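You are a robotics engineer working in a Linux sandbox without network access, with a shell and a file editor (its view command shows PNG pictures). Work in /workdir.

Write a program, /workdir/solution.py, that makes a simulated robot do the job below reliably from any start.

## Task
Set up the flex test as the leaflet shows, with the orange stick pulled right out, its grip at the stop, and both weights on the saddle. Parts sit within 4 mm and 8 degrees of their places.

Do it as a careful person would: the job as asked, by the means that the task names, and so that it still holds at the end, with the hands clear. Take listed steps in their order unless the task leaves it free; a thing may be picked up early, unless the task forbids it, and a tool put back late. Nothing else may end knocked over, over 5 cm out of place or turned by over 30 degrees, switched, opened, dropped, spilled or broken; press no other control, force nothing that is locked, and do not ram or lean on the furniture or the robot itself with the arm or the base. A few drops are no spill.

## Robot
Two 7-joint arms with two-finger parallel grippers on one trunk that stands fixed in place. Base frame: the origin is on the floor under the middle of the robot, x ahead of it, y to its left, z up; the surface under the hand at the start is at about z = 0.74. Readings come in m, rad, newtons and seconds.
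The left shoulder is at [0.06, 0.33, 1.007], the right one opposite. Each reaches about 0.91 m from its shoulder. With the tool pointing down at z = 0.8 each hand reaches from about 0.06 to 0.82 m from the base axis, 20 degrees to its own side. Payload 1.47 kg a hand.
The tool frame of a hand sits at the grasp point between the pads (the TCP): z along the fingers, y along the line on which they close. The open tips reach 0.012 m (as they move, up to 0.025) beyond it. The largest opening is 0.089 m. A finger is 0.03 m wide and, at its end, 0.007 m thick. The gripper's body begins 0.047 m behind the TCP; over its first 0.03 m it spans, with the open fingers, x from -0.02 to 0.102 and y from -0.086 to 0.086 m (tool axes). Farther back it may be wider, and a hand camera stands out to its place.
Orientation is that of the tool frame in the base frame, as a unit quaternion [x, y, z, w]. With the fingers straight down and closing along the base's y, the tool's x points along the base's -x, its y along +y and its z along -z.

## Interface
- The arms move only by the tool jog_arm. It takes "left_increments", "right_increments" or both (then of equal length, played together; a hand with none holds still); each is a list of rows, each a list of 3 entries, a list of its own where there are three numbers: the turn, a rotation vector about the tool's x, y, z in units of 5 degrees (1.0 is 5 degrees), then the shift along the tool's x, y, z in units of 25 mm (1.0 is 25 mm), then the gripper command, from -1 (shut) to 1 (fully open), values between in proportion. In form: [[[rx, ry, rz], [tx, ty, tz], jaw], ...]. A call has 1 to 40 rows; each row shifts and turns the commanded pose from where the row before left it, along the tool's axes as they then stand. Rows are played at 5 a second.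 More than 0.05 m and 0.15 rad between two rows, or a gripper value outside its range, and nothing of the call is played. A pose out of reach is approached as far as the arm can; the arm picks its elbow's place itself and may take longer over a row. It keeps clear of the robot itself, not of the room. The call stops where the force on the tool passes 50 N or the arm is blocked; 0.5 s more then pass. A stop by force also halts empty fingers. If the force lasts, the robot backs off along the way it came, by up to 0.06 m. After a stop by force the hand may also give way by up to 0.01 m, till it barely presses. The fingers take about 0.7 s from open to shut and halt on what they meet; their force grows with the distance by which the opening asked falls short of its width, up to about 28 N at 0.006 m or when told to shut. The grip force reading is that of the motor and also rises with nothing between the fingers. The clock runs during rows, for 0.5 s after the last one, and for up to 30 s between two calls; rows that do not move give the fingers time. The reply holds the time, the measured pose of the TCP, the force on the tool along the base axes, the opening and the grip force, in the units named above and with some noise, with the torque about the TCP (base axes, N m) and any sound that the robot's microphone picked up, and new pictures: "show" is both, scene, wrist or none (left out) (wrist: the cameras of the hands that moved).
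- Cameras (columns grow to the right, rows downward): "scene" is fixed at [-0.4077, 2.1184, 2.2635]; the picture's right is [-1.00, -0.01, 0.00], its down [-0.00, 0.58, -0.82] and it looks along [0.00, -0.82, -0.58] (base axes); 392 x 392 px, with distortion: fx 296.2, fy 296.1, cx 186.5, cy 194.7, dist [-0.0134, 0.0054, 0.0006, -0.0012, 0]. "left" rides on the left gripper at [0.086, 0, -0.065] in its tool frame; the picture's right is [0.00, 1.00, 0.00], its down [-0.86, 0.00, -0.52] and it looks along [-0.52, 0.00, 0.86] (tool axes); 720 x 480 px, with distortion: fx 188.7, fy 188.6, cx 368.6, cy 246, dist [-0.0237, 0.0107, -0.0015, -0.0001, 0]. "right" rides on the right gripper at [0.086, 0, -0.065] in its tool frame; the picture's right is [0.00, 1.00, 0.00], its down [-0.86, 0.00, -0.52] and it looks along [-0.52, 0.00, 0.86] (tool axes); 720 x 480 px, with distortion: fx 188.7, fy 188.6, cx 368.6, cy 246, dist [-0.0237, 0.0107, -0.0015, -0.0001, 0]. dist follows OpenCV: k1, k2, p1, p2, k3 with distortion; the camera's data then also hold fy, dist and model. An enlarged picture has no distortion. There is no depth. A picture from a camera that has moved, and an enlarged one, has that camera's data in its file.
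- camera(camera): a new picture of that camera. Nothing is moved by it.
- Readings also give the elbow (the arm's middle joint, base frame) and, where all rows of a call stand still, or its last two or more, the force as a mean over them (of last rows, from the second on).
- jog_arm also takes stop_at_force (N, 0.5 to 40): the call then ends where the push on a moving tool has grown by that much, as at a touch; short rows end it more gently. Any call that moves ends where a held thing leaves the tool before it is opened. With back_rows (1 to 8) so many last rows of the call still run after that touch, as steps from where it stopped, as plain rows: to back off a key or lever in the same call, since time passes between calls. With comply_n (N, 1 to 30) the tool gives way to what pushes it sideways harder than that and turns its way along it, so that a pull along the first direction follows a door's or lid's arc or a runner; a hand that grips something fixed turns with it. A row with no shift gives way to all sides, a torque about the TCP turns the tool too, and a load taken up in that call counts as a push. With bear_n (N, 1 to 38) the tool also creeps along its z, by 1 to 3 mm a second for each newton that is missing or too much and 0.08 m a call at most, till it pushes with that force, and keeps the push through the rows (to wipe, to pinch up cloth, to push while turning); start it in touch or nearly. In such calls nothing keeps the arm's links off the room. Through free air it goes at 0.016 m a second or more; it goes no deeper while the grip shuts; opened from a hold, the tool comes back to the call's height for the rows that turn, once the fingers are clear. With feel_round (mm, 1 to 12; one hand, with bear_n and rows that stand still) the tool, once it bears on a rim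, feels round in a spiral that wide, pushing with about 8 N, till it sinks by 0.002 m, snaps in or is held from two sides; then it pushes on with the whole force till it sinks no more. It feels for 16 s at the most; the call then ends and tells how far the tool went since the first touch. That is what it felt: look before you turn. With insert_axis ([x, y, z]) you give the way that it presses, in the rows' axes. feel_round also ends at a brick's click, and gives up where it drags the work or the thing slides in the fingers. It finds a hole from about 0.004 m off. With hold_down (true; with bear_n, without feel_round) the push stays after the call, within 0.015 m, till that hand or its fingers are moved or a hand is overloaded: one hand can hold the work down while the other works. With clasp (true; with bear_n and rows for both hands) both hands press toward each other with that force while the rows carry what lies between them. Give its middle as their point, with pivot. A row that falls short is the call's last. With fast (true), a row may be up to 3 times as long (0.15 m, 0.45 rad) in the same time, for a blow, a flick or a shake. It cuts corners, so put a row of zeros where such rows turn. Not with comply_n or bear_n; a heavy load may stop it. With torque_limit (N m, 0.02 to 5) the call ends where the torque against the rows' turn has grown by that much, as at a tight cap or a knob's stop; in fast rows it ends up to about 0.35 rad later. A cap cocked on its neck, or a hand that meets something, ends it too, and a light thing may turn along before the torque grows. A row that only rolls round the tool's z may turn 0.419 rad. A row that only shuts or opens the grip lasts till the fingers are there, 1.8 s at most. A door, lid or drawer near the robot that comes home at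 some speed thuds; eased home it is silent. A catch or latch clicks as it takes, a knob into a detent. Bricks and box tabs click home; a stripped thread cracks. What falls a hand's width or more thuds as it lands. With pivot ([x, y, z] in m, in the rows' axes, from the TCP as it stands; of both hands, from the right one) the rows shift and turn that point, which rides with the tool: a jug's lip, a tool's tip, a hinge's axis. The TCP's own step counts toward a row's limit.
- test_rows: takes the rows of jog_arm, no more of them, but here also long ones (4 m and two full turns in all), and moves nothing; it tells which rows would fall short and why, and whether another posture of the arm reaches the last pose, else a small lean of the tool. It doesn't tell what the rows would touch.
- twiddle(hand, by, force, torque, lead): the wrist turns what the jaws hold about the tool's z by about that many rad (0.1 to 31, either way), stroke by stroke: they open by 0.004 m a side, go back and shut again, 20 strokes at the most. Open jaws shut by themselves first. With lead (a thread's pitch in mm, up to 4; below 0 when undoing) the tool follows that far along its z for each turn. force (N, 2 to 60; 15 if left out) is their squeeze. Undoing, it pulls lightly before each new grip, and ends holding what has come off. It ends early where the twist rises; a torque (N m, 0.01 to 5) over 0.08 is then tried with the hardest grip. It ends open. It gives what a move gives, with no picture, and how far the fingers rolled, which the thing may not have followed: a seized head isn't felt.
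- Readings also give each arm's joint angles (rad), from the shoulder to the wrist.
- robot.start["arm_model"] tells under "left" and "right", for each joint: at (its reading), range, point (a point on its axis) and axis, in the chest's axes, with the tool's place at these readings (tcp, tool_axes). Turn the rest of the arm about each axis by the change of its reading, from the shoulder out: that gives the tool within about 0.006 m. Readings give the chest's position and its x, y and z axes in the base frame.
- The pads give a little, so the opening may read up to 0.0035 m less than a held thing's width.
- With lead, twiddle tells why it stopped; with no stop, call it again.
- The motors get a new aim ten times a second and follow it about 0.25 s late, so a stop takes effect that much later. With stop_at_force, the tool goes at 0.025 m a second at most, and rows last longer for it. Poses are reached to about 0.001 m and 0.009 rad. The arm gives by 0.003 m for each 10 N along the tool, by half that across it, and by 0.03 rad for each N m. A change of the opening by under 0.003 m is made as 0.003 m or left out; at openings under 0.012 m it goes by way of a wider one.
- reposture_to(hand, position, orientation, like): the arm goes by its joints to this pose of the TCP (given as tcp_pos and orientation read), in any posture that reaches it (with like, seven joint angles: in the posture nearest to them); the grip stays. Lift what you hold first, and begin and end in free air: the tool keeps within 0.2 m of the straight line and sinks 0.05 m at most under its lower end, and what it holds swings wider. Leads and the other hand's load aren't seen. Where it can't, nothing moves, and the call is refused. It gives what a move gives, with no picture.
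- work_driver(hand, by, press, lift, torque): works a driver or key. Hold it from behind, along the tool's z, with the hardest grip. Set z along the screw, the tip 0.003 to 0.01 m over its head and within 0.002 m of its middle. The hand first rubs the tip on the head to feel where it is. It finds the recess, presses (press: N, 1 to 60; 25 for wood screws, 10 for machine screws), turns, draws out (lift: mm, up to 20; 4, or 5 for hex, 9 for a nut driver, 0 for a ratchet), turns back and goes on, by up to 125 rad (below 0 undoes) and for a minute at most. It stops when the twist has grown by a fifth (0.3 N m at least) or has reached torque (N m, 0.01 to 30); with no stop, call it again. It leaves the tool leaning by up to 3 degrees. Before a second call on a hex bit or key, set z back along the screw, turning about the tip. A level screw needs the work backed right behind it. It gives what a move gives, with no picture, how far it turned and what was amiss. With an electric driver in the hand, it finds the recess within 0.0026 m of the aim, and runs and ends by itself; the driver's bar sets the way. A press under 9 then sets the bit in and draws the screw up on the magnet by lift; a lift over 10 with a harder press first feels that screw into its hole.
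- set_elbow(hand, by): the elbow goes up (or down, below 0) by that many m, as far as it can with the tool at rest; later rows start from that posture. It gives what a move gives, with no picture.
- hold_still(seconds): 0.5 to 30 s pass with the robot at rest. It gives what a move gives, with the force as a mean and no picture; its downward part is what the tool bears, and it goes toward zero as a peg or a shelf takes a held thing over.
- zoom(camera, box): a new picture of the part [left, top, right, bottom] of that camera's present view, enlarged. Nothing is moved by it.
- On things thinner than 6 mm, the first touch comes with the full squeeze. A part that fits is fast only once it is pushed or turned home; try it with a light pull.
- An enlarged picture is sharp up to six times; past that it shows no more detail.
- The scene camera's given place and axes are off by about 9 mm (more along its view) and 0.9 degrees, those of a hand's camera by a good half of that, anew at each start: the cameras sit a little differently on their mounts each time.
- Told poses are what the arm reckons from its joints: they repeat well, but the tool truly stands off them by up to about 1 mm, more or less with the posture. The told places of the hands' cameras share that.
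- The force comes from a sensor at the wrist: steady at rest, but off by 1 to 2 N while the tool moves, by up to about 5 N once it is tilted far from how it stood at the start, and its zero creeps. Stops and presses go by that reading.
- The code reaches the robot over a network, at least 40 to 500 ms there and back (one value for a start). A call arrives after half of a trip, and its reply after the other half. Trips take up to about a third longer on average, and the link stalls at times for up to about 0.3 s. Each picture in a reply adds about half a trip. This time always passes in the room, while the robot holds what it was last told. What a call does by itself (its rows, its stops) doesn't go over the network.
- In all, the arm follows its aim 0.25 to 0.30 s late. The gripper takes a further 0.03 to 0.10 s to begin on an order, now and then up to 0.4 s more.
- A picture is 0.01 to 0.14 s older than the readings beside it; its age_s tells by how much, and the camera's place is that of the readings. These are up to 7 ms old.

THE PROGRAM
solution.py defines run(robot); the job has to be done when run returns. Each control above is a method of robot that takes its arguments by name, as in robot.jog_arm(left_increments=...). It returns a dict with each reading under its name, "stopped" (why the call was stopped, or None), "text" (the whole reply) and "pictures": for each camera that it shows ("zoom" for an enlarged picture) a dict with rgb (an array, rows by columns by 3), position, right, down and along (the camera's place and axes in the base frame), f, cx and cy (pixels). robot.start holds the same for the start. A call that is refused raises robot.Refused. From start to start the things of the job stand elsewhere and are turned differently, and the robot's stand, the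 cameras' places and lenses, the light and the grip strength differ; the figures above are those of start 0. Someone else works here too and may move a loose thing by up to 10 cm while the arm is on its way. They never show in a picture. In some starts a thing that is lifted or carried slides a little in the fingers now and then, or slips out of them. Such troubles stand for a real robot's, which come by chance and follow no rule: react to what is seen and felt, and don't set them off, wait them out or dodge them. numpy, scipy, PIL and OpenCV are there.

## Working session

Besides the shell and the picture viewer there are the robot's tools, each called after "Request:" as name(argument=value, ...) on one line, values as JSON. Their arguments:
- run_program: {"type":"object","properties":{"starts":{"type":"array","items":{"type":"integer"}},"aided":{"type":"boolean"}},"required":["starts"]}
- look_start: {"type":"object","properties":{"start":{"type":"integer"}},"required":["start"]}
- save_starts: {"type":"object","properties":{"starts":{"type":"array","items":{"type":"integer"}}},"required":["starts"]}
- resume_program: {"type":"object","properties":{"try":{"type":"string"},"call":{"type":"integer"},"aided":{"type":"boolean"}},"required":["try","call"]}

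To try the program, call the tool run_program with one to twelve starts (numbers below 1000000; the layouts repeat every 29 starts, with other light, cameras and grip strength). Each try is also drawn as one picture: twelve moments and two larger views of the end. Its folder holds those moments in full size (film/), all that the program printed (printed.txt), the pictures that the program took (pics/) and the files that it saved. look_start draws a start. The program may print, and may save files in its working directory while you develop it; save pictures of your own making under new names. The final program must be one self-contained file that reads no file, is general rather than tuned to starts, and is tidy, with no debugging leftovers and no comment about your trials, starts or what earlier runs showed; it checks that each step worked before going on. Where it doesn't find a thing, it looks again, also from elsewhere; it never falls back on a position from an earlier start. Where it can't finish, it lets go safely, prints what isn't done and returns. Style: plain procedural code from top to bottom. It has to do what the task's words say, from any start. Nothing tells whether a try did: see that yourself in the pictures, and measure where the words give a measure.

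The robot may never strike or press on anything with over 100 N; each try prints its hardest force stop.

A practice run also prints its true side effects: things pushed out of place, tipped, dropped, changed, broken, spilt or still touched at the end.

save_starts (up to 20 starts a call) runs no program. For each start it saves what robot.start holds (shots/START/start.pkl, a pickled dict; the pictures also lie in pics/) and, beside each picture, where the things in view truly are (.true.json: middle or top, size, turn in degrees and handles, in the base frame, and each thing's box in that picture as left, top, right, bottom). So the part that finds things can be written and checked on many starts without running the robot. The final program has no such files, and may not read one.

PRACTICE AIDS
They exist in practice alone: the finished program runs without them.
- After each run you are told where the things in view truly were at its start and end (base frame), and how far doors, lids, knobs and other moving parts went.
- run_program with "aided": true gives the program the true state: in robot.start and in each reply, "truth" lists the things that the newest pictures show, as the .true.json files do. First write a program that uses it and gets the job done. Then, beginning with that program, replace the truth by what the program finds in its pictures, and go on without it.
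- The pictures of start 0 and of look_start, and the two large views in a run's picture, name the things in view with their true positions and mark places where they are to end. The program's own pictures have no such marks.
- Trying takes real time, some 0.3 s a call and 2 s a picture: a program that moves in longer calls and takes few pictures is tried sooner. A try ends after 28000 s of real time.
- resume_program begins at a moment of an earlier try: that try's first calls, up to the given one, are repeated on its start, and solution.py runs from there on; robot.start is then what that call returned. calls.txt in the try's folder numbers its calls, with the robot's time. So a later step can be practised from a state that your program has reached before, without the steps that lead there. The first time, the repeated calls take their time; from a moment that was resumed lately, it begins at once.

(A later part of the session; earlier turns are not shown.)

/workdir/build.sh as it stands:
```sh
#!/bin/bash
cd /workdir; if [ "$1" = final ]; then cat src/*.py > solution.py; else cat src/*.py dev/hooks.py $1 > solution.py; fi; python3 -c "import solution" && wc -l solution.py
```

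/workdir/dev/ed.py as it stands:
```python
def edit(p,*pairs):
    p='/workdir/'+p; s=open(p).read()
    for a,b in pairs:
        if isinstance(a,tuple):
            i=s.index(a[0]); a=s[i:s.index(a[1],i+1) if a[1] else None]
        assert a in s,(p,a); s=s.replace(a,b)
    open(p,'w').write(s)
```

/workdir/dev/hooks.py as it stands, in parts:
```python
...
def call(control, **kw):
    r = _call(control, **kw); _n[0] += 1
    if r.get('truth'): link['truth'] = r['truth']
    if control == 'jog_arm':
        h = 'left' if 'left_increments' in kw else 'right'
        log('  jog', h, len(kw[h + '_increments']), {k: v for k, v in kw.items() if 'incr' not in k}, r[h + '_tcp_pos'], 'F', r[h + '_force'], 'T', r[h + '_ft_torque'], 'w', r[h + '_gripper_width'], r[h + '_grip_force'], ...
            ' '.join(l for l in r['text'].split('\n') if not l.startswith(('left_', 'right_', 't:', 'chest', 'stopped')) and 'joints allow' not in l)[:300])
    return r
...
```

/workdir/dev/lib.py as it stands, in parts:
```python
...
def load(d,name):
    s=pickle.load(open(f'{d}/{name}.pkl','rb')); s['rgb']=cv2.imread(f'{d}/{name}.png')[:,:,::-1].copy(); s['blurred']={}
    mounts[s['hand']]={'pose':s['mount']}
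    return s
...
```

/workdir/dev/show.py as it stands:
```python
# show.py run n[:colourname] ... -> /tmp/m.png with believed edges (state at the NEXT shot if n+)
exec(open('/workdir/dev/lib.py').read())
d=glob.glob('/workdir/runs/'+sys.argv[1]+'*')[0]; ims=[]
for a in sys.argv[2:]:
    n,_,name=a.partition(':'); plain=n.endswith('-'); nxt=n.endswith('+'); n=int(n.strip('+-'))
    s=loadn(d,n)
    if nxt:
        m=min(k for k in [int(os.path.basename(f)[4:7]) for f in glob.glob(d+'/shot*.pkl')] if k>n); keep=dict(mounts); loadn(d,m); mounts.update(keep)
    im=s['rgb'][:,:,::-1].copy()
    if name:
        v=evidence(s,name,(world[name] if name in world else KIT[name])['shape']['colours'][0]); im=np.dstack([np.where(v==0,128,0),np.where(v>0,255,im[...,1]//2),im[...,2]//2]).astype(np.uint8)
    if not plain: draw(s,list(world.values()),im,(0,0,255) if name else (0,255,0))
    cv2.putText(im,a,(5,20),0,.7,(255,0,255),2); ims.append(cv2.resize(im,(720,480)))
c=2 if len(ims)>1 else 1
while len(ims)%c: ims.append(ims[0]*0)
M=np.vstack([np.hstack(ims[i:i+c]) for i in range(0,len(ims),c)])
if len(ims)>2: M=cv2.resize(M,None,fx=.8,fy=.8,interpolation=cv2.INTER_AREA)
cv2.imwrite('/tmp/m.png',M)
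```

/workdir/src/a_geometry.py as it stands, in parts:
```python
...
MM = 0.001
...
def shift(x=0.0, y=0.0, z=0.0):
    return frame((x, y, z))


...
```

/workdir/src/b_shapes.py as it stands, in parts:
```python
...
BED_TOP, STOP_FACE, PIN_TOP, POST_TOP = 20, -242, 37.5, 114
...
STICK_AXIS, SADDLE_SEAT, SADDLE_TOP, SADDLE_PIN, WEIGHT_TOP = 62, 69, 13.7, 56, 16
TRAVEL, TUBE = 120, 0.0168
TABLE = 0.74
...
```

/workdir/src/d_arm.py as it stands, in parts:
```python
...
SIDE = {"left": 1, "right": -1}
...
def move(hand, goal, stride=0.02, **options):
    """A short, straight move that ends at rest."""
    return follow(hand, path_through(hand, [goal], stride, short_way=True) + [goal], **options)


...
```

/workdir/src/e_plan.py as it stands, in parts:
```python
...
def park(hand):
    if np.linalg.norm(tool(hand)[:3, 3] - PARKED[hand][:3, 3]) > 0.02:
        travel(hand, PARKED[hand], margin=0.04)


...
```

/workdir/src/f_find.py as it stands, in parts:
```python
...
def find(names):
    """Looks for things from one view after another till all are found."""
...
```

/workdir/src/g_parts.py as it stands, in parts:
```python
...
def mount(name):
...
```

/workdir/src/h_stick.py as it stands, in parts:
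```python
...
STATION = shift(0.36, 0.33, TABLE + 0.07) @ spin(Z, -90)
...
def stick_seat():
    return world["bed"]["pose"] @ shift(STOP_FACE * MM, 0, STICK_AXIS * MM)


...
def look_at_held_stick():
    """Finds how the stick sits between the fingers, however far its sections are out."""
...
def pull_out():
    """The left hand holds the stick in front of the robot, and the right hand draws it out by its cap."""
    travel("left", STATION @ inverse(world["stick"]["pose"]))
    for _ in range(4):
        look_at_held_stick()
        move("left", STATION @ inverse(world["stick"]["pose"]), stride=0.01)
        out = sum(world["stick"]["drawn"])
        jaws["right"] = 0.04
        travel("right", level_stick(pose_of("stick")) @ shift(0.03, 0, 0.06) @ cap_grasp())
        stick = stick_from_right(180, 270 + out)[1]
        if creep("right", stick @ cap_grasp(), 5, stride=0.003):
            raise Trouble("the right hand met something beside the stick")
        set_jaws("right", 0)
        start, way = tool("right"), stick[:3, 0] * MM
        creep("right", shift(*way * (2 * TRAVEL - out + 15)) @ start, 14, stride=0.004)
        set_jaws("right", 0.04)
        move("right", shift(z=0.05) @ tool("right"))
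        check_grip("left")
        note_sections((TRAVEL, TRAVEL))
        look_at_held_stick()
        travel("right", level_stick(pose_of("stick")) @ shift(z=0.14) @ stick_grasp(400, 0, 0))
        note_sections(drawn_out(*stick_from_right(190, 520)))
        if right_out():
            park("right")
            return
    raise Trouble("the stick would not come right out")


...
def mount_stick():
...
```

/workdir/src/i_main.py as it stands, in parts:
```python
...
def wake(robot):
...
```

```bash
cd /workdir && cut -c1-250 runs/020_start1/log.txt
```

```text
[165.0 #4]   jog left 19 {} [0.6841, 0.518, 0.9762] F [0.0, -0.2, -0.7] T [0.04, 0.0, -0.02] w 0.0888 0.0  
[165.0 #5] recognise    stick n=216 score 0.93 (0.6s)
[165.0 #5] look_at left stick True at [604.4 633.1 774.6] yaw 9.1 tilt 0.2 | err [ 1.4  0.1 -0.4] tyaw 9.0 ttilt 0 (1.6s)
[168.3 #7]   jog left 6 {} [0.6702, 0.6076, 0.9756] F [0.1, -0.4, -0.6] T [0.06, 0.01, -0.01] w 0.0888 0.0  
[168.3 #8] agreement    stick agreement (np.float64(0.8704103671706264), 463) (0.0s)
[168.3 #9] drawn_out [0.4 0.2] [] (0.2s)
[168.3 #9] survey_stick at [604.7 633.3 773.8] yaw 9.1 tilt 0.2 | err [ 1.7  0.3 -1.2] tyaw 9.0 ttilt 0 (12.1s)
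[174.6 #10]   jog left 19 {} [0.6378, 0.6375, 0.8524] F [0.4, -0.2, -0.5] T [0.04, -0.02, 0.01] w 0.0308 0.1  
[180.0 #11]   jog left 23 {'stop_at_force': 5} [0.6399, 0.6381, 0.786] F [0.5, -0.2, -0.5] T [0.03, -0.01, 0.01] w 0.0308 0.0  
[181.8 #12]   jog left 5 {'stop_at_force': 4} [0.638, 0.6387, 0.7813] F [0.4, -0.2, -0.6] T [0.03, -0.02, 0.0] w 0.0308 0.0  
[183.8 #13]   jog left 5 {} [0.638, 0.6388, 0.7814] F [0.7, -0.6, 0.2] T [0.04, 0.04, -0.01] w 0.0168 27.8  
[186.2 #14]   jog left 8 {} [0.638, 0.6389, 0.8218] F [0.3, -0.3, -1.7] T [0.04, -0.05, 0.01] w 0.0168 27.8  
[193.3 #15]   jog left 30 {} [0.3618, 0.1874, 0.8177] F [-0.1, -0.4, -1.9] T [-0.04, -0.03, 0.01] w 0.0168 27.7  
[193.3 #16] recognise    stick n=1 score 0.87 (0.1s)
[193.3 #16] look_at_held_stick grasp [142.52   0.12   7.52   0.37 -35.16  -0.17] pitch 0.14 at [361.2 220.7 809.1] yaw -89.7 tilt 0.3 | err [ 0.2 -1.3 -1.9] tyaw -90.0 ttilt 0 (1.1s)
[194.9 #17]   jog left 2 {} [0.3604, 0.1879, 0.8185] F [0.2, -0.7, -1.9] T [-0.01, 0.0, -0.02] w 0.0168 27.4  
[200.1 #18]   jog right 22 {} [0.3597, 0.0439, 0.8786] F [-0.1, -0.1, 0.2] T [0.0, 0.0, -0.01] w 0.0405 0.1  
[200.1 #19] stick_from_right [-0.61  0.3  -0.94  0.02 -0.6   0.04] (1.3s)
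[206.1 #20]   jog right 23 {'stop_at_force': 5} [0.3595, 0.0735, 0.8184] F [-0.3, 0.1, 0.3] T [-0.02, -0.03, -0.02] w 0.0405 0.1  
[208.2 #21]   jog right 5 {} [0.3599, 0.0731, 0.8185] F [0.8, 0.1, 0.4] T [-0.01, -0.01, -0.06] w 0.0155 27.6  
[217.1 #22]   jog right 40 {'stop_at_force': 14} [0.3592, -0.0841, 0.8223] F [0.2, 3.8, -0.5] T [0.0, 0.03, -0.06] w 0.0155 28.0  
[222.9 #23]   jog right 24 {'stop_at_force': 14} [0.3594, -0.1728, 0.8241] F [-0.5, -0.4, 0.3] T [-0.09, -0.03, -0.07] w 0.0155 27.5 stopped in row 24 (right hand): TOUCH 
[225.1 #24]   jog right 5 {} [0.3594, -0.1727, 0.824] F [0.1, 0.0, 0.1] T [0.01, 0.03, 0.01] w 0.0405 0.1  
[226.6 #25]   jog right 4 {} [0.3591, -0.1729, 0.8734] F [-0.2, 0.3, 0.5] T [-0.07, 0.0, -0.01] w 0.0405 0.1  
[226.6 #26] recognise    stick n=1 score 0.75 (0.0s)
[226.6 #26] look_at_held_stick grasp [142.02   0.09   8.94   0.36 -35.21  -0.19] pitch 0.53 at [357.7 214.2 808.5] yaw -89.9 tilt 0.5 | err [-0.3 -2.8 -3.5] tyaw -90.0 ttilt 1 (1.4s)
[229.3 #27]   jog right 7 {} [0.3581, -0.0763, 0.9761] F [-0.2, 0.3, 0.1] T [-0.05, -0.02, 0.0] w 0.0405 0.0  
[229.3 #28] stick_from_right [-0.21  0.57 -0.2  -0.11 -0.34  0.06] (1.2s)
[229.3 #28] drawn_out [122.4 121. ] [] (0.2s)
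[234.5 #29]   jog right 19 {} [0.3601, -0.52, 1.0412] F [-0.3, 0.6, -0.2] T [-0.09, -0.03, -0.01] w 0.0405 0.1  
[239.0 #30]   jog left 17 {} [0.5877, 0.361, 0.8967] F [0.0, -0.4, -1.9] T [0.03, -0.02, -0.01] w 0.0168 27.5  
[239.0 #31] recognise    stick n=1 score 0.64 (0.0s)
[239.0 #31] look_at_held_stick grasp [142.     0.24   8.98   0.38 -35.2   -0.13] pitch -1.06 at [585.7 394.1 887.8] yaw -87.3 tilt 1.1 | err [-0.3 -1.9 -3.2] tyaw -87.0 ttilt 1 (1.1s)
[239.0 #33] fit_bed    score 0.92 (0.2s)
[239.0 #33] refit_bed at [591.1 271.2 794.7] yaw -87.1 tilt 0.2 | err [ 0.1  0.2 -2.3] tyaw -87.0 ttilt 0 (2.9s)
[243.9 #34]   jog left 13 {'stop_at_force': 5} [0.5866, 0.3615, 0.8395] F [0.1, -0.5, -1.9] T [0.05, -0.01, -0.01] w 0.0168 28.3  
[243.9 #35] recognise    stick n=1 score 0.64 (0.1s)
[243.9 #35] look_at_held_stick grasp [141.99   0.22   9.06   0.39 -35.19  -0.12] pitch -1.05 at [584.9 394.9 830.2] yaw -87.3 tilt 1.1 | err [-0.1 -2.1 -3.8] tyaw -87.0 ttilt 1 (1.3s)
[243.9 #37] fit_bed    score 0.92 (0.2s)
[243.9 #37] refit_bed at [591.4 271.3 794.9] yaw -87.2 tilt 0.2 | err [ 0.4  0.3 -2.1] tyaw -87.0 ttilt 0 (3.0s)
[247.3 #38]   jog left 5 {'stop_at_force': 5} [0.5871, 0.3616, 0.8221] F [0.0, -0.6, -1.9] T [0.05, -0.03, -0.01] w 0.0168 27.6  
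[251.9 #39]   jog left 25 {'stop_at_force': 5} [0.5876, 0.3614, 0.8085] F [0.3, -0.3, -0.4] T [-0.27, -0.01, -0.03] w 0.0168 27.8 stopped in row 19 (left hand): TOUCH 
[253.1 #40]   jog left 2 {} [0.5873, 0.3606, 0.8114] F [-0.7, -0.7, -1.1] T [-0.24, -0.03, -0.23] w 0.0168 28.6  
[257.8 #41]   jog left 40 {'stop_at_force': 2.5} [0.5865, 0.3688, 0.8119] F [0.0, -1.1, -0.9] T [-0.22, -0.03, -0.04] w 0.0168 27.6 stopped in row 20 (left hand): TOUCH 
[259.9 #42]   jog left 9 {'stop_at_force': 3} [0.587, 0.3686, 0.8085] F [0.6, -0.5, -0.4] T [-0.28, 0.0, -0.04] w 0.0168 27.9 stopped in row 7 (left hand): TOUCH 
[262.0 #43]   jog left 5 {} [0.587, 0.3685, 0.8086] F [0.2, -0.4, -0.7] T [0.0, 0.0, -0.03] w 0.0304 0.0  
[264.8 #44]   jog left 10 {} [0.5871, 0.3693, 0.9088] F [0.2, -0.4, -0.9] T [-0.02, -0.01, -0.02] w 0.0304 0.1  
[269.9 #45]   jog left 19 {} [0.4626, 0.3342, 0.999] F [0.2, -0.3, -0.7] T [0.05, 0.01, -0.02] w 0.0888 0.1  
[269.9 #46] recognise    stick n=216 score 0.91 (0.6s)
[269.9 #46] look_at left stick True at [585.3 401.7 801.3] yaw -86.9 tilt 0.9 | err [ 0.3 -2.3 -0.7] tyaw -87.0 ttilt 0 (1.6s)
[273.3 #48]   jog left 6 {} [0.5526, 0.3387, 0.9987] F [0.3, 0.0, -0.9] T [0.02, 0.04, 0.0] w 0.0888 0.0  
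[273.3 #49] agreement    stick agreement (np.float64(0.9006479481641468), 463) (0.0s)
[273.3 #50] drawn_out [120.9 120.4] [] (0.2s)
[273.3 #50] survey_stick at [585.2 402.3 801.5] yaw -87.2 tilt 0.1 | err [ 0.2 -1.7 -0.5] tyaw -87.0 ttilt 0 (13.1s)
[273.3 #52] fit_bed    score 0.95 (0.3s)
[273.3 #52] refit_bed at [591.1 271.  794.7] yaw -87.2 tilt 0.2 | err [ 0.1  0.  -2.3] tyaw -87.0 ttilt 0 (2.7s)
[273.3 #52] stick_is_laid True [  2.09   0.49   2.62 452.08   0.61   0.59] (15.8s)
[273.3 #52] plan_pick saddle left direct True cost 2.6 w 0.044 lean 24 yaw 179 (0.1s)
[279.4 #53]   jog left 16 {} [0.6819, -0.0453, 0.8696] F [1.1, 0.5, -0.5] T [-0.06, 0.09, -0.04] w 0.058 0.0  left hand out of reach, approached as far as the arm can: row 13 (row 13: joint 1 at its end (1 is at the shoulder); short by 0.031 m and 0.
[279.4 #53] TROUBLE in travel the left hand did not get through (None)
```

```bash
cd /workdir && tail -2 runs/020_start1/log.txt | cut -c150-600; python3 - <<'EOF'
import pickle,glob,numpy as np
s=pickle.load(open(sorted(glob.glob('/workdir/shots/*/start.pkl'))[0],'rb'))
for h in ('left','right'):
    m=s['arm_model'][h]
    print(h,{k:v for k,v in m.items() if k!='joints'})
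    for j in m.get('joints',[]): print('  ',j)
EOF
```

```text
ar as the arm can: row 13 (row 13: joint 1 at its end (1 is at the shoulder); short by 0.031 m and 0.035 rad)

left {'at': [0.6442, -0.16458, 0.05166, 1.88461, 0.00873, 1.42157, -2.44556], 'range': [[-3.05433, 3.05433], [-2.02458, 2.05949], [-3.05433, 3.05433], [-0.05236, 3.15905], [-3.05433, 3.05433], [-1.65806, 3.10669], [-3.05433, 3.05433]], 'point': [[0.06, 0.33, 0.0], [0.06, 0.33, 0.0], [0.0216, 0.3588, 0.289], [0.0613, 0.3256, 0.2976], [0.3301, 0.1011, 0.3233], [0.3301, 0.1011, 0.3233], [0.3885, 0.0525, 0.2263]], 'axis': [[0.0, 0.0, -1.0], [0.6005, 0.7996, 0.0], [0.131, -0.0984, -0.9865], [0.6405, 0.7679, 0.0085], [-0.7602, 0.6325, 0.1488], [0.6396, 0.7687, -0.0001], [0.0002, 0.0, 1.0]], 'slides': [False, False, False, False, False, False, False], 'tcp': [0.3885, 0.0525, 0.0765], 'tool_axes': [[-1.0, -0.0021, 0.0002], [-0.0021, 1.0, 0.0], [-0.0002, 0.0, -1.0]]}
right {'at': [1.11596, -0.6826, -0.42708, 2.06595, -0.26651, 1.70868, -2.40349], 'range': [[-3.05433, 3.05433], [-2.02458, 2.05949], [-3.05433, 3.05433], [-0.05236, 3.15905], [-3.05433, 3.05433], [-1.65806, 3.10669], [-3.05433, 3.05433]], 'point': [[0.06, -0.33, 0.0], [0.06, -0.33, 0.0], [-0.0212, -0.496, 0.2273], [0.0146, -0.4723, 0.2575], [0.2716, -0.2657, 0.3783], [0.2716, -0.2657, 0.3783], [0.3277, -0.2145, 0.2812]], 'axis': [[0.0, 0.0, 1.0], [-0.8984, 0.4393, 0.0], [-0.2771, -0.5667, 0.7759], [-0.6764, 0.6886, 0.2613], [0.7321, 0.6674, 0.1365], [-0.6737, 0.739, 0.0004], [-0.001, -0.0004, -1.0]], 'slides': [False, False, False, False, False, False, False], 'tcp': [0.3275, -0.2146, 0.1314], 'tool_axes': [[-1.0, -0.0012, 0.001], [-0.0012, 1.0, -0.0004], [-0.001, -0.0004, -1.0]]}
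```

```bash
cd /workdir && python3 - <<'EOF'
exec(open('/workdir/dev/ed.py').read())
edit('dev/hooks.py',("'T', r[h + '_ft_torque'],","'J', np.degrees(r[h + '_joint angles']).round().astype(int),"))
edit('src/b_shapes.py',('TRAVEL, TUBE = 120, 0.0168','TRAVEL, TUBE, BUTT = 120, 0.0168, -1.6'))
edit('src/h_stick.py',('shift(STOP_FACE * MM, 0,','shift((STOP_FACE - BUTT) * MM, 0,'),
('''    for _ in range(4):
        look_at_held_stick()
        move("left", STATION''','''    for force in (12, 18, 24, 30):
        look_at_held_stick()
        move("left", STATION'''),('@ start, 14, stride=0.004)','@ start, force, stride=0.007)'))
EOF
cat > dev/run1.py <<'EOF'
def run(robot):
    try:
        wake(robot)
        find(['bed','leaflet','stick','board','grip rest','tip rest','saddle','first weight','second weight'])
        mount('grip rest'); mount('tip rest')
        mount_stick()
        for n in ('saddle','first weight','second weight'): mount(n)
        for h in SIDE: park(h)
    except Trouble as e: print('TROUBLE',e)
EOF
./build.sh dev/run1.py
```

```text
1576 solution.py
```

Request:
run_program(starts=[1,2,5], aided=true)

```text
start 1: the program ran to its end; ended at 425 s after 204 calls; force stops 0; side effects: none; picture: runs/021_start1/film.png
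truly, at the start (base frame, m): flex test bed middle [0.591, 0.271, 0.797], turned -87.0 degrees; orange test stick middle [0.603, 0.633, 0.775], turned 9.0 degrees; grip rest middle [0.605, -0.053, 0.77], turned -91.0 degrees; tip rest middle [0.58, -0.117, 0.771], turned -9.0 degrees; load saddle middle [0.711, -0.108, 0.777], turned -91.0 degrees; disc weight middle [0.482, 0.045, 0.748], turned 127.0 degrees; disc weight middle [0.546, -0.231, 0.748], turned 87.0 degrees; flex test leaflet middle [0.796, 0.258, 0.873], turned -92.0 degrees
truly, at the end (base frame, m): flex test bed middle [0.591, 0.271, 0.797], turned -87.0 degrees; orange test stick middle [0.585, 0.403, 0.802], turned -87.0 degrees; grip rest middle [0.582, 0.456, 0.781], turned -87.0 degrees; tip rest middle [0.602, 0.066, 0.782], turned -87.0 degrees; load saddle middle [0.593, 0.251, 0.837], turned -87.0 degrees; disc weight middle [0.594, 0.25, 0.831], turned 174.0 degrees; disc weight middle [0.593, 0.25, 0.847], turned 120.0 degrees; orange test stick middle section middle [0.593, 0.252, 0.802], slid to 0.12 (shut 0.0, open 0.12); orange test stick tip section middle [0.6, 0.106, 0.802], slid to 0.12 (shut 0.0, open 0.12); flex test leaflet middle [0.796, 0.258, 0.873], turned -92.0 degrees; weight board middle [0.62, -0.093, 0.744], turned -91.0 degrees; stick board middle [0.628, 0.637, 0.756], turned -81.0 degrees
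truly, parts that move: orange test stick middle section slides from 0 (shut) to 120 (open) mm: 0 at the start, 0 to 120 on the way, 120 at the end; orange test stick tip section slides from 0 (shut) to 120 (open) mm: 0 at the start, 0 to 120 on the way, 120 at the end
TROUBLE the second weight does not look seated

start 2: the program ran to its end; ended at 387 s after 192 calls; force stops 0; side effects: none; picture: runs/021_start2/film.png
truly, at the start (base frame, m): flex test bed middle [0.591, 0.218, 0.797], turned -90.0 degrees; orange test stick middle [0.612, 0.558, 0.775], turned -1.0 degrees; grip rest middle [0.581, -0.104, 0.77], turned -178.0 degrees; tip rest middle [0.634, -0.169, 0.771], turned 24.0 degrees; load saddle middle [0.739, -0.113, 0.777], turned -70.0 degrees; disc weight middle [0.405, -0.018, 0.748], turned 139.0 degrees; disc weight middle [0.406, -0.176, 0.748], turned -153.0 degrees
truly, at the end (base frame, m): flex test bed middle [0.591, 0.218, 0.797], turned -90.0 degrees; orange test stick middle [0.592, 0.351, 0.802], turned -90.0 degrees; grip rest middle [0.592, 0.403, 0.781], turned -90.0 degrees; tip rest middle [0.592, 0.013, 0.782], turned 90.0 degrees; load saddle middle [0.592, 0.198, 0.837], turned -90.0 degrees; disc weight middle [0.592, 0.197, 0.847], turned 169.0 degrees; disc weight middle [0.592, 0.199, 0.831], turned -78.0 degrees; stick board middle [0.637, 0.557, 0.756], turned -91.0 degrees
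truly, parts that move: orange test stick middle section slides from 0 (shut) to 120 (open) mm: 0 at the start, 0 to 120 on the way, 120 at the end; orange test stick tip section slides from 0 (shut) to 120 (open) mm: 0 at the start, 0 to 120 on the way, 120 at the end

start 5: the program ran to its end; ended at 566 s after 241 calls; force stops 0; side effects: none; picture: runs/021_start5/film.png
truly, at the start (base frame, m): flex test bed middle [0.564, 0.216, 0.797], turned -85.0 degrees; orange test stick middle [0.597, 0.596, 0.775], turned -1.0 degrees; grip rest middle [0.637, -0.103, 0.77], turned 115.0 degrees; tip rest middle [0.651, -0.185, 0.771], turned 108.0 degrees; load saddle middle [0.75, -0.138, 0.777], turned -97.0 degrees; disc weight middle [0.508, -0.115, 0.757], turned -146.0 degrees; disc weight middle [0.531, -0.275, 0.748], turned -26.0 degrees; weight board middle [0.609, -0.144, 0.744], turned -90.0 degrees
truly, at the end (base frame, m): flex test bed middle [0.564, 0.216, 0.797], turned -85.0 degrees; orange test stick middle [0.553, 0.348, 0.802], turned -85.0 degrees; grip rest middle [0.549, 0.4, 0.781], turned -85.0 degrees; tip rest middle [0.582, 0.011, 0.782], turned 95.0 degrees; load saddle middle [0.567, 0.196, 0.837], turned -85.0 degrees; disc weight middle [0.567, 0.196, 0.831], turned -82.0 degrees; disc weight middle [0.567, 0.196, 0.847], turned -2.0 degrees; orange test stick middle section middle [0.566, 0.198, 0.802], slid to 0.12 (shut 0.0, open 0.12); orange test stick tip section middle [0.578, 0.052, 0.802], slid to 0.12 (shut 0.0, open 0.12); flex test leaflet middle [0.807, 0.247, 0.873], turned -90.0 degrees; weight board middle [0.609, -0.144, 0.744], turned -90.0 degrees; stick board middle [0.622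, 0.595, 0.756], turned -91.0 degrees
truly, parts that move: orange test stick middle section slides from 0 (shut) to 120 (open) mm: 0 at the start, 0 to 120 on the way, 120 at the end; orange test stick tip section slides from 0 (shut) to 120 (open) mm: 0 at the start, 0 to 120 on the way, 120 at the end
TROUBLE the second weight does not look seated
```

```bash
cd /workdir && for s in 1 2 5; do echo == $s; grep -E "press_home|is_seated|stick_is_laid|TROUBLE|plan_pick|out of reach" runs/021_start$s/log.txt | cut -c1-200 | uniq -f2 ; done; grep -E "jog left" runs/021_start1/log.txt | sed -E 's/.*#([0-9]+)\].*\} (\[[^]]*\]).*J (\[[^]]*\]).*/\1 \2 \3/' | awk 'NR%2' | head -40
```

```text
== 1
[31.9 #25] plan_pick grip rest left direct True cost 0.2 w 0.026 lean 0 yaw 180 (0.2s)
[48.4 #28] plan_pick grip rest left direct True cost 0.0 w 0.026 lean 0 yaw 179 (0.2s)
[81.7 #44] press_home grip rest left True calls 2 off(tool axes) [ 0.31 -0.5  -0.9  -0.06  0.01  0.09] F [-0.4, -0.5, 0.8]
[85.7 #49] is_seated grip rest True [-0.37  0.72  1.21  0.07  0.04 -0.01] at [582.8 455.8 780.5] yaw -87.2 tilt 0.2 | err [-0.2 -0.2 -0.5] tyaw -87.0 ttilt 0 (3.7s)
[85.7 #49] plan_pick tip rest right direct True cost 0.0 w 0.026 lean 0 yaw -99 (0.2s)
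[150.6 #81] press_home tip rest right True calls 16 off(tool axes) [-0.78  0.48  0.62 -0.22 -0.14 -0.39] F [-0.5, -0.1, 1.1]
[154.6 #86] is_seated tip rest True [ 0.17 -0.35 -0.47 -0.28  0.1  -0.05] at [601.6  65.8 780.7] yaw -87.2 tilt 0.2 | err [-0.4 -0.2 -1.3] tyaw -87.0 ttilt 0 (3.5s)
[273.8 #137] stick_is_laid True [  1.    -0.04   1.86 451.     0.56   0.33] (15.0s)
[273.8 #137] plan_pick saddle left direct True cost 2.7 w 0.044 lean 24 yaw 179 (0.1s)
[280.7 #139] plan_pick saddle left direct True cost 2.8 w 0.044 lean 24 yaw 180 (0.2s)
[328.8 #156] press_home saddle left True calls 3 off(tool axes) [ 0.81 -0.17 -0.77  0.04  0.41  0.12] F [0.5, 0.0, 0.1]
[333.3 #161] is_seated saddle True [-0.42  0.6   1.27  1.51  0.14 -0.05] at [592.  250.6 836.6] yaw -87.2 tilt 1.5 | err [ 0.  -0.4 -0.4] tyaw -87.0 ttilt 2 (3.3s)
[333.3 #161] plan_pick first weight left direct True cost 0.7 w 0.044 lean 0 yaw 135 (1.3s)
[376.1 #178] press_home first weight left True calls 3 off(tool axes) [ 1.01  0.08 -0.35  0.32  0.34 -0.16] F [0.0, 0.1, 0.3]
[380.4 #183] is_seated first weight True [ 0.17  1.11 -0.03  0.11  0.13 -0.  ] at [593.4 250.3 829.6] yaw -87.1 tilt 0.3 | err [-0.6 -0.7 -1.4] tyaw 174.0 ttilt 0 (3.2s)
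[380.4 #183] plan_pick second weight left direct True cost 0.8 w 0.044 lean 12 yaw 135 (0.6s)
[419.2 #199] press_home second weight left True calls 2 off(tool axes) [ 0.36 -0.45 -0.05 -0.54  0.45 -0.09] F [0.8, 0.4, 0.7]
[423.4 #204] is_seated second weight False [  0.16   0.62   0.03  -0.48  -0.7  120.  ] at [592.6 250.5 845.3] yaw 32.8 tilt 0.9 | err [-0.4  0.5 -1.7] tyaw 120.0 ttilt 0 (3.6s)
[423.4 #204] TROUBLE in mount the second weight does not look seated
== 2
[22.7 #24] plan_pick grip rest left direct True cost 0.3 w 0.026 lean 0 yaw 92 (0.2s)
[36.0 #29] plan_pick grip rest left direct True cost 0.4 w 0.026 lean 12 yaw 92 (0.1s)
[69.4 #45] press_home grip rest left True calls 2 off(tool axes) [ 0.54  0.01 -0.97 -0.34  0.21  0.27] F [0.0, -0.4, 0.5]
[73.2 #50] is_seated grip rest True [-0.12  0.58  0.81  0.36  0.04 -0.62] at [591.9 403.5 779.9] yaw -90.6 tilt 0.5 | err [-0.1  0.5 -1.1] tyaw -91.0 ttilt 0 (3.4s)
[73.2 #50] plan_pick tip rest right direct True cost 0.0 w 0.026 lean 0 yaw 114 (0.1s)
[110.7 #68] press_home tip rest right True calls 3 off(tool axes) [-0.65  0.38  0.47  0.1   0.01  0.36] F [-1.5, -1.4, 7.8]
[115.0 #73] is_seated tip rest True [-0.08 -0.16  0.37 -0.15  0.22 -0.12] at [592.9  12.5 783.1] yaw -90.1 tilt 0.2 | err [ 0.9 -0.5  1.1] tyaw 90.0 ttilt 0 (3.1s)
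[226.2 #122] stick_is_laid True [  1.06   0.72   1.96 451.05   0.69   0.04] (15.0s)
[226.2 #122] plan_pick saddle right direct True cost 2.0 w 0.044 lean 24 yaw -161 (0.1s)
[235.8 #125] plan_pick saddle right direct True cost 2.0 w 0.044 lean 24 yaw -160 (0.1s)
[282.5 #140] press_home saddle right True calls 3 off(tool axes) [ 0.62  0.54 -0.58  0.19  0.41  0.06] F [-1.8, -2.4, 5.4]
[287.8 #145] is_seated saddle True [-0.41  0.76  1.32  0.25  0.17 -0.11] at [592.9 197.5 838.3] yaw -90.1 tilt 0.6 | err [ 0.9 -0.5  1.3] tyaw -90.0 ttilt 0 (3.2s)
[287.8 #145] plan_pick first weight left direct True cost 0.6 w 0.044 lean 2 yaw 120 (0.8s)
[300.6 #148] plan_pick first weight left direct True cost 0.6 w 0.044 lean 0 yaw 120 (0.8s)
[336.0 #163] press_home first weight left True calls 3 off(tool axes) [ 0.19 -0.43 -0.31  0.22 -0.01 -0.08] F [-0.7, -0.2, 1.3]
[340.3 #168] is_seated first weight True [-0.91  0.39  0.23 -0.23  0.14 -0.  ] at [592.4 199.2 830.1] yaw -89.9 tilt 0.1 | err [ 0.4  0.2 -0.9] tyaw -78.0 ttilt 0 (3.6s)
[340.3 #168] plan_pick second weight left direct True cost 0.3 w 0.044 lean 0 yaw 135 (1.1s)
[345.5 #170] plan_pick second weight left direct True cost 0.3 w 0.044 lean 0 yaw 135 (1.0s)
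[377.8 #186] press_home second weight left True calls 2 off(tool axes) [ 0.18  0.72 -0.22  0.39  0.11 -0.02] F [-0.4, -0.2, 0.7]
[381.9 #191] is_seated second weight True [ 0.8   0.26  0.07 -0.46  0.1   0.  ] at [592.  197.6 845.9] yaw -89.9 tilt 0.2 | err [ 0.   0.6 -1.1] tyaw 169.0 ttilt 0 (3.7s)
== 5
[29.8 #24] plan_pick grip rest left direct True cost 0.7 w 0.038 lean 12 yaw 115 (0.1s)
[97.6 #43] press_home grip rest left True calls 2 off(tool axes) [ 1.13  0.55 -2.05 -0.16  0.16 -0.04] F [0.1, -0.4, -0.2]
[102.2 #48] is_seated grip rest True [-0.25  0.55  1.92  0.17  0.24 -0.07] at [550.1 399.4 780.2] yaw -85.4 tilt 0.1 | err [ 0.1 -0.6 -0.8] tyaw -85.0 ttilt 0 (4.4s)
[102.2 #48] plan_pick tip rest right direct True cost 0.0 w 0.026 lean 0 yaw -162 (0.1s)
[150.9 #67] press_home tip rest right True calls 3 off(tool axes) [ 0.03  0.08 -0.72  0.07  0.28  0.11] F [-0.5, -0.2, 0.6]
[155.5 #72] is_seated tip rest True [-0.18  0.1   0.37  0.36  0.33 -0.26] at [583.4  12.7 782.6] yaw -85.5 tilt 0.4 | err [1.4 0.7 0.6] tyaw 95.0 ttilt 0 (4.5s)
[283.9 #121] stick_is_laid True [  1.22  -0.5    2.59 451.22   0.79   0.58] (17.4s)
[283.9 #121] plan_pick saddle right direct True cost 1.5 w 0.044 lean 12 yaw 173 (0.1s)
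[417.9 #182] press_home saddle right False calls 46 off(tool axes) [  9.91   2.12 -46.48   0.36   1.17  -0.07] F [-0.1, -0.2, -1.4]
[440.6 #191] press_home saddle right True calls 3 off(tool axes) [-0.04 -0.02 -1.55  0.32  0.32  0.04] F [0.0, 0.1, 0.7]
[445.8 #196] is_seated saddle True [-0.17  0.4   0.67  0.15  0.3  -0.06] at [568.3 197.2 838. ] yaw -85.4 tilt 0.5 | err [1.3 1.2 1. ] tyaw -85.0 ttilt 0 (4.5s)
[445.8 #196] plan_pick first weight left direct True cost 0.5 w 0.044 lean 0 yaw 135 (1.4s)
[503.8 #214] press_home first weight left True calls 3 off(tool axes) [ 0.65  0.69 -0.39  0.11  0.29  0.08] F [-1.3, 0.2, 7.0]
[509.6 #219] is_seated first weight True [ 0.36 -0.13 -0.61 -0.9   0.51 -0.  ] at [565.9 194.8 828.1] yaw -85.3 tilt 0.7 | err [-1.1 -1.2 -2.9] tyaw -82.0 ttilt 0 (4.6s)
[509.6 #219] plan_pick second weight right direct True cost 1.1 w 0.044 lean 12 yaw -180 (0.5s)
[557.8 #236] press_home second weight right True calls 2 off(tool axes) [ 0.75 -0.54 -0.08  0.26  0.07  0.21] F [-1.2, -1.1, 7.2]
[563.4 #241] is_seated second weight False [ -0.62   0.6    0.14   0.16   0.26 104.85] at [568.4 197.8 847.3] yaw 19.6 tilt 0.4 | err [1.4 1.8 0.3] tyaw -2.0 ttilt 0 (4.0s)
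[563.4 #241] TROUBLE in mount the second weight does not look seated
1 [0.417, 0.2008, 1.0401] [  38  -20  -16  124   -6   75 -155]
6 [0.417, 0.2008, 1.0401] [  38  -20  -16  124   -6   75 -155]
27 [0.6051, -0.0534, 0.8513] [ 52  49 -27  69  22  67  24]
30 [0.6053, -0.0532, 0.786] [ 52  54 -26  71  24  61  22]
32 [0.6049, -0.0532, 0.7814] [ 52  54 -26  71  25  60  22]
35 [0.5819, 0.4571, 0.8335] [ 28  31 -47 109  29  52 -31]
40 [0.5819, 0.4546, 0.8193] [ 27  32 -46 110  30  51 -31]
43 [0.5818, 0.455, 0.8116] [ 28  34 -46 110  32  50 -33]
45 [0.5825, 0.4561, 0.7923] [ 26  36 -44 110  34  48 -34]
50 [0.3593, 0.5798, 1.0403] [ 27 -33 -52 121 -26  81 -46]
91 [0.668, 0.6081, 0.9754] [ -3  53 -50  49  38  91  59]
95 [0.6388, 0.6391, 0.7866] [-10  39 -19 103  80  19 -86]
97 [0.6385, 0.638, 0.7824] [-10  40 -18 104  83  18 -89]
99 [0.3589, 0.1881, 0.8203] [  49  -13  -41  160   51   35 -125]
113 [0.5874, 0.3591, 0.8973] [101 -64 -96 106 -33  65 -75]
121 [0.5862, 0.3604, 0.8221] [ 103  -69 -103  108  -38   58  -77]
123 [0.5872, 0.3591, 0.8224] [ 103  -69 -103  108  -38   58  -77]
125 [0.5877, 0.3596, 0.8126] [ 103  -69 -104  108  -38   58  -77]
127 [0.5863, 0.368, 0.8099] [ 103  -70 -104  108  -38   58  -78]
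129 [0.5868, 0.3689, 0.9104] [100 -64 -95 105 -32  67 -75]
133 [0.5522, 0.3385, 0.9999] [ 70  11 -76 107  12  70  -7]
140 [0.7029, -0.1076, 0.8469] [ 59  68 -47  52  34  52  27]
142 [0.7022, -0.1074, 0.777] [ 58  73 -44  53  35  46  27]
144 [0.7023, -0.1073, 0.8076] [ 58  71 -45  53  33  49  27]
150 [0.5829, 0.2506, 0.8915] [ 83  18 -72 132  28  21  -7]
152 [0.5831, 0.2508, 0.8914] [ 83  18 -72 132  28  21  -7]
155 [0.583, 0.2499, 0.8453] [ 69  22 -56 133  37  15 -13]
157 [0.5834, 0.2504, 0.8375] [ 66  22 -52 133  39  13 -15]
162 [0.48, 0.0423, 0.8354] [ 80  25 -49 117  25  48 -28]
165 [0.4823, 0.0445, 0.7696] [ 75  34 -43 118  34  41 -34]
167 [0.4807, 0.0443, 0.7657] [ 74  34 -42 118  35  41 -35]
170 [0.5919, 0.2504, 0.9152] [ 61  28 -61 105  28  63  -7]
176 [0.5923, 0.2506, 0.8936] [ 60  29 -59 107  29  60  -8]
178 [0.5931, 0.2508, 0.8485] [ 56  33 -55 109  33  54 -11]
180 [0.5929, 0.2501, 0.9312] [ 60  25 -60 104  24  64  -5]
186 [0.5438, -0.2285, 0.8378] [ 67  59 -33  59  32  58  -9]
188 [0.5439, -0.2285, 0.7681] [ 66  65 -31  60  34  51 -10]
190 [0.5437, -0.2285, 0.7981] [ 66  62 -31  60  32  53  -9]
196 [0.5892, 0.251, 0.9023] [ 125  -23 -112  118  -32   45   19]
199 [0.5896, 0.251, 0.8666] [ 128  -27 -116  120  -37   41   22]
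```

View /workdir/runs/021_start2/film.png

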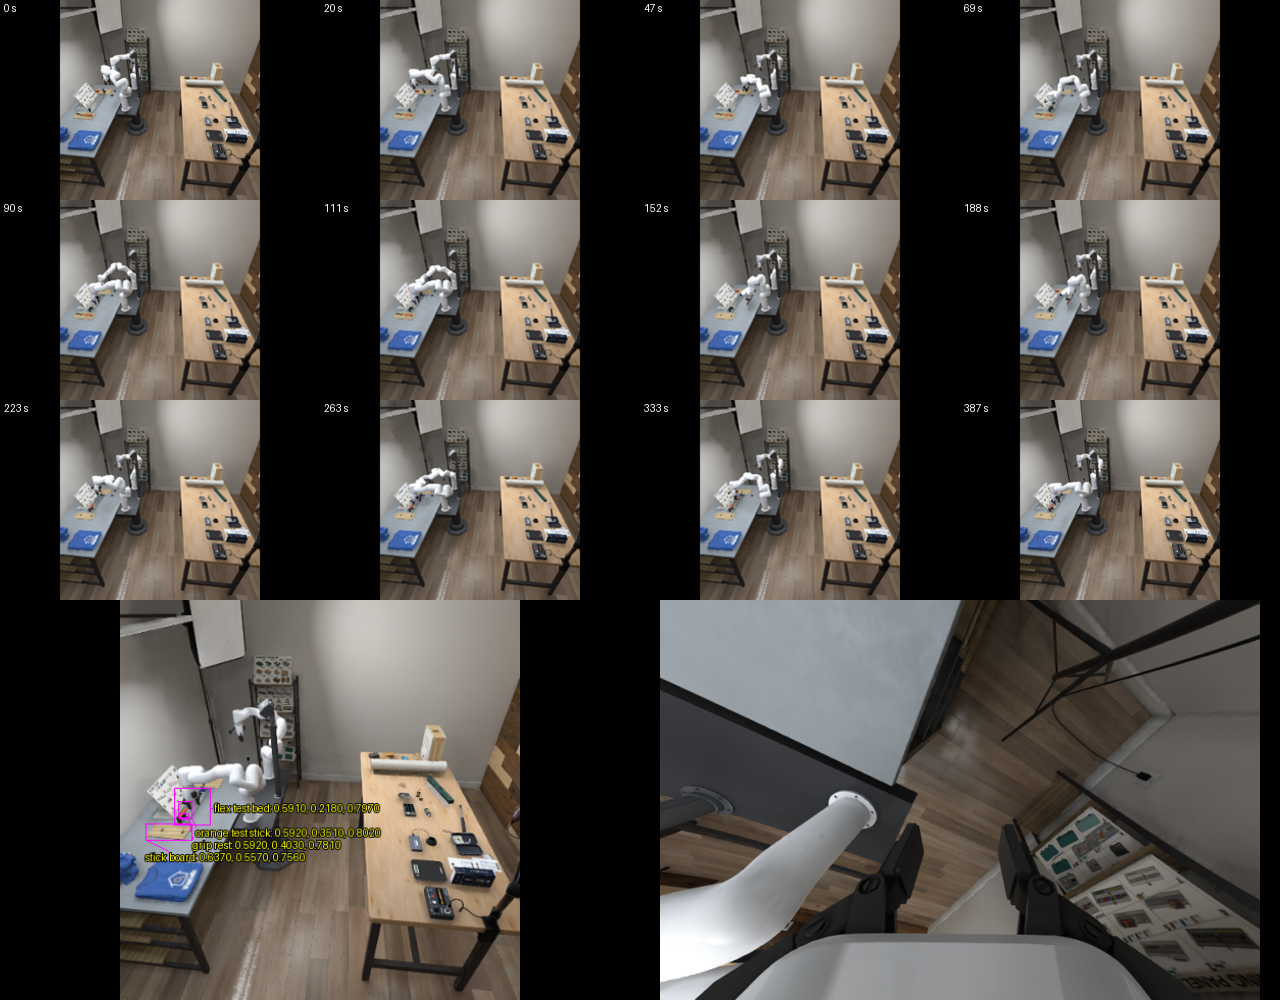

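```bash
cd /workdir && grep -A32 "#121\] plan_pick" runs/021_start5/log.txt | cut -c1-190 | sed -E 's/ J \[[^]]*\]//; s/stopped in row//; s/\(right hand\)//' | tail -26;  grep -B9 -A1 "#191\] press_home" runs/021_start5/log.txt | cut -c1-190| sed -E 's/ J \[[^]]*\]//' | grep -v jog; grep "#18[2-8]\]" runs/021_start5/log.txt | grep -E "look_in|refit"| cut -c1-200; tail -4 runs/021_start1/log.txt | cut -c1-100; python3 dev/show.py 021_start1 204 204- "204:second weight" 183 && echo ok
python3 dev/resume.py 020 52 "
plan=plan_pick('saddle',seat_of('saddle')[0]); print(np.degrees(state['left_joint angles']))
path=path_through('left',[at_height(shift(z=PICK_HOVER)@plan['tool'],1.0),shift(z=PICK_HOVER)@plan['tool']])
steps = [untwist(inverse(a) @ b) for a, b in zip([tool('left')] + path, path)]
rows = [[(np.degrees(step[3:]) / 5).tolist(), (step[:3] / 0.025).tolist(), 0] for step in steps]
print(robot.test_rows(left_increments=rows)); print(robot.test_rows(left_increments=rows[:3]))
"
```

```text
[299.3 #125]   jog right 4 {} [0.7478, -0.1372, 0.8464] F [-0.4, 0.1, 0.1] w 0.0584 0.1  
[304.8 #126]   jog right 22 {'stop_at_force': 5} [0.7469, -0.1359, 0.7813] F [-0.1, 0.2, 0.3] w 0.0584 0.0  
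[306.8 #127]   jog right 5 {'stop_at_force': 4} [0.7471, -0.1368, 0.7762] F [-0.1, 0.1, 0.4] w 0.0584 0.0  
[309.1 #128]   jog right 5 {} [0.7472, -0.1367, 0.7765] F [0.1, -0.1, 0.3] w 0.0441 28.2  
[311.5 #129]   jog right 7 {} [0.7474, -0.1375, 0.8064] F [-0.3, -0.1, -1.1] w 0.0441 27.9  
[311.5 #130] recognise    saddle n=3 score 0.79 (0.1s)
[311.5 #130] recognise    saddle n=360 score 0.79 (1.2s)
[311.5 #130] recognise    saddle n=931 score 0.79 (2.4s)
[311.5 #130] look_in_hand saddle grasp [ 0.09  3.09 26.6  -8.68  9.15 89.64] at [ 751.6 -137.1  806.8] yaw 82.6 tilt 0.8 | err [ 1.6  0.9 -0.2] tyaw -97.0 ttilt 0 (4.9s)
[319.8 #131]   jog right 13 {} [0.5603, 0.1938, 0.9049] F [-0.3, 0.1, -1.3] w 0.0441 27.6  
[319.8 #132] recognise    saddle n=3 score 0.81 (0.1s)
[319.8 #132] look_in_hand saddle grasp [ 0.13  3.08 26.61 -8.59  9.14 89.69] at [564.6 194.5 906.4] yaw 94.7 tilt 0.0 | err [0.6 0.5 0.4] tyaw -85.0 ttilt 1 (1.5s)
[319.8 #134] fit_bed    score 0.85 (0.3s)
[319.8 #134] refit_bed at [567.2 211.9 796.8] yaw -85.3 tilt 0.2 | err [ 3.2 -4.1 -0.2] tyaw -85.0 ttilt 0 (3.6s)
[324.6 #135]   jog right 5 {'stop_at_force': 5} [0.5648, 0.1903, 0.891] F [-0.1, 0.0, -1.2] w 0.0441 27.5  
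[324.6 #136] recognise    saddle n=3 score 0.81 (0.1s)
[324.6 #136] look_in_hand saddle grasp [ 0.12  3.04 26.65 -8.6   9.17 89.69] at [569.2 191.2 891.8] yaw 94.6 tilt 0.1 | err [1.2 1.2 0.8] tyaw -85.0 ttilt 1 (1.5s)
[327.2 #137]   jog right 3 {'stop_at_force': 5} [0.5643, 0.1908, 0.8839] F [-0.1, -0.1, -1.2] w 0.0441 28.5  
[328.8 #138]   jog right 2 {'stop_at_force': 5} [0.5655, 0.1895, 0.8841] F [0.1, 0.0, -1.2] w 0.0441 27.8  
[330.2 #139]   jog right 2 {'stop_at_force': 5} [0.5644, 0.1905, 0.8837] F [-0.1, 0.0, -1.3] w 0.0441 27.9  
[333.3 #140]   jog right 40 {'stop_at_force': 10, 'comply_n': 1.5} [0.5648, 0.1912, 0.8816] F [-0.7, -0.6, 1.2] w 0.0441 28.1  11 : 
[334.7 #141]   jog right 2 {} [0.5648, 0.191, 0.884] F [-0.2, -0.3, -1.3] w 0.0441 27.9  
[336.2 #142]   jog right 2 {'stop_at_force': 5} [0.564, 0.1898, 0.884] F [-0.3, 0.1, -1.2] w 0.0441 27.8  
[337.7 #143]   jog right 2 {'stop_at_force': 5} [0.5644, 0.1884, 0.8838] F [-0.2, 0.2, -1.3] w 0.0441 27.4  
[339.2 #144]   jog right 2 {'stop_at_force': 5} [0.5638, 0.1889, 0.8843] F [-0.1, -0.1, -1.1] w 0.0441 27.8  
[342.5 #145]   jog right 40 {'stop_at_force': 10, 'comply_n': 1.5} [0.5649, 0.1898, 0.8816] F [-0.4, -0.2, 0.5] w 0.0441 27.7  12 : 
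[419.7 #184] look_in_hand saddle grasp [ 0.16  3.13 26.21 -8.84  9.58 89.69] at [569.3 190.8 907.6] yaw 94.8 tilt 0.8 | err [0.3 0.8 0.6] tyaw -85.0 ttilt 2 (1.5s)
[419.7 #186] fit_bed    score 0.96 (0.3s)
[419.7 #186] refit_bed at [566.5 217.9 797. ] yaw -85.3 tilt 0.0 | err [ 2.5  1.9 -0. ] tyaw -85.0 ttilt 0 (3.8s)
[424.9 #188] recognise    saddle n=3 score 0.83 (0.1s)
[424.9 #188] look_in_hand saddle grasp [ 0.14  3.12 26.24 -8.86  9.56 89.69] at [568.5 197.4 892.2] yaw 94.8 tilt 0.2 | err [0.5 1.4 1.2] tyaw -85.0 ttilt 1 (1.6s)
[440.6 #191] press_home saddle right True calls 3 off(tool axes) [-0.04 -0.02 -1.55  0.32  0.32  0.04] F [0.0, 0.1, 0.7]
[419.7 #184] look_in_hand saddle grasp [ 0.16  3.13 26.21 -8.84  9.58 89.69] at [569.3 190.8 907.6] yaw 94.8 tilt 0.8 | err [0.3 0.8 0.6] tyaw -85.0 ttilt 2 (1.5s)
[419.7 #186] refit_bed at [566.5 217.9 797. ] yaw -85.3 tilt 0.0 | err [ 2.5  1.9 -0. ] tyaw -85.0 ttilt 0 (3.8s)
[424.9 #188] look_in_hand saddle grasp [ 0.14  3.12 26.24 -8.86  9.56 89.69] at [568.5 197.4 892.2] yaw 94.8 tilt 0.2 | err [0.5 1.4 1.2] tyaw -85.0 ttilt 1 (1.6s)
[423.4 #203] refit_bed at [591.1 271.4 795.5] yaw -87.2 tilt 0.2 | err [ 0.1  0.4 -1.5] tyaw -87.0 t
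[423.4 #204] recognise    second weight n=1 score 0.48 (0.0s)
[423.4 #204] is_seated second weight False [  0.16   0.62   0.03  -0.48  -0.7  120.  ] at [592.6 250
[423.4 #204] TROUBLE in mount the second weight does not look seated
ok
1590 solution.py
```

Request:
resume_program(try="020_start1", call=135)

```text
start 1: the program ran to its end; ended at 278 s after 5 calls; force stops 0; side effects: none; picture: runs/022_start1/film.png
truly, at the start (base frame, m): flex test bed middle [0.591, 0.271, 0.797], turned -87.0 degrees; orange test stick middle [0.603, 0.633, 0.775], turned 9.0 degrees; grip rest middle [0.605, -0.053, 0.77], turned -91.0 degrees; tip rest middle [0.58, -0.117, 0.771], turned -9.0 degrees; load saddle middle [0.711, -0.108, 0.777], turned -91.0 degrees; disc weight middle [0.482, 0.045, 0.748], turned 127.0 degrees; disc weight middle [0.546, -0.231, 0.748], turned 87.0 degrees; flex test leaflet middle [0.796, 0.258, 0.873], turned -92.0 degrees
truly, at the end (base frame, m): flex test bed middle [0.591, 0.271, 0.797], turned -87.0 degrees; orange test stick middle [0.585, 0.404, 0.802], turned -87.0 degrees; grip rest middle [0.583, 0.456, 0.781], turned -87.0 degrees; tip rest middle [0.602, 0.066, 0.782], turned -87.0 degrees; load saddle middle [0.711, -0.108, 0.777], turned -91.0 degrees; disc weight middle [0.482, 0.045, 0.748], turned 127.0 degrees; disc weight middle [0.546, -0.231, 0.748], turned 87.0 degrees; orange test stick middle section middle [0.593, 0.253, 0.802], slid to 0.12 (shut 0.0, open 0.12); flex test leaflet middle [0.796, 0.258, 0.873], turned -92.0 degrees; orange test stick tip section middle [0.6, 0.106, 0.802], slid to 0.12 (shut 0.0, open 0.12); stick board middle [0.628, 0.637, 0.756],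 turned -81.0 degrees
truly, parts that move: orange test stick middle section slides from 0 (shut) to 120 (open) mm: 120 at the start, 120 to 120 on the way, 120 at the end; orange test stick tip section slides from 0 (shut) to 120 (open) mm: 120 at the start, 120 to 120 on the way, 120 at the end
[ 108.92  -11.57 -104.68  107.37  -11.97   70.3    10.6 ]
{'stopped': None, 'text': 'left hand would fall short: row 10, 11, 12 (row 10: joint 1 at its end (1 is at the shoulder); short by 0.014 m and 0.017 rad; another posture of the arm reaches the last pose)', 'left hand would fall short': 'row 10, 11, 12 (row 10: joint 1 at its end (1 is at the shoulder); short by 0.014 m and 0.017 rad; another posture of the arm reaches the last pose)', 'pictures': {}}
{'stopped': None, 'text': 'every row is in reach', 'every row is in reach': '', 'pictures': {}}
```

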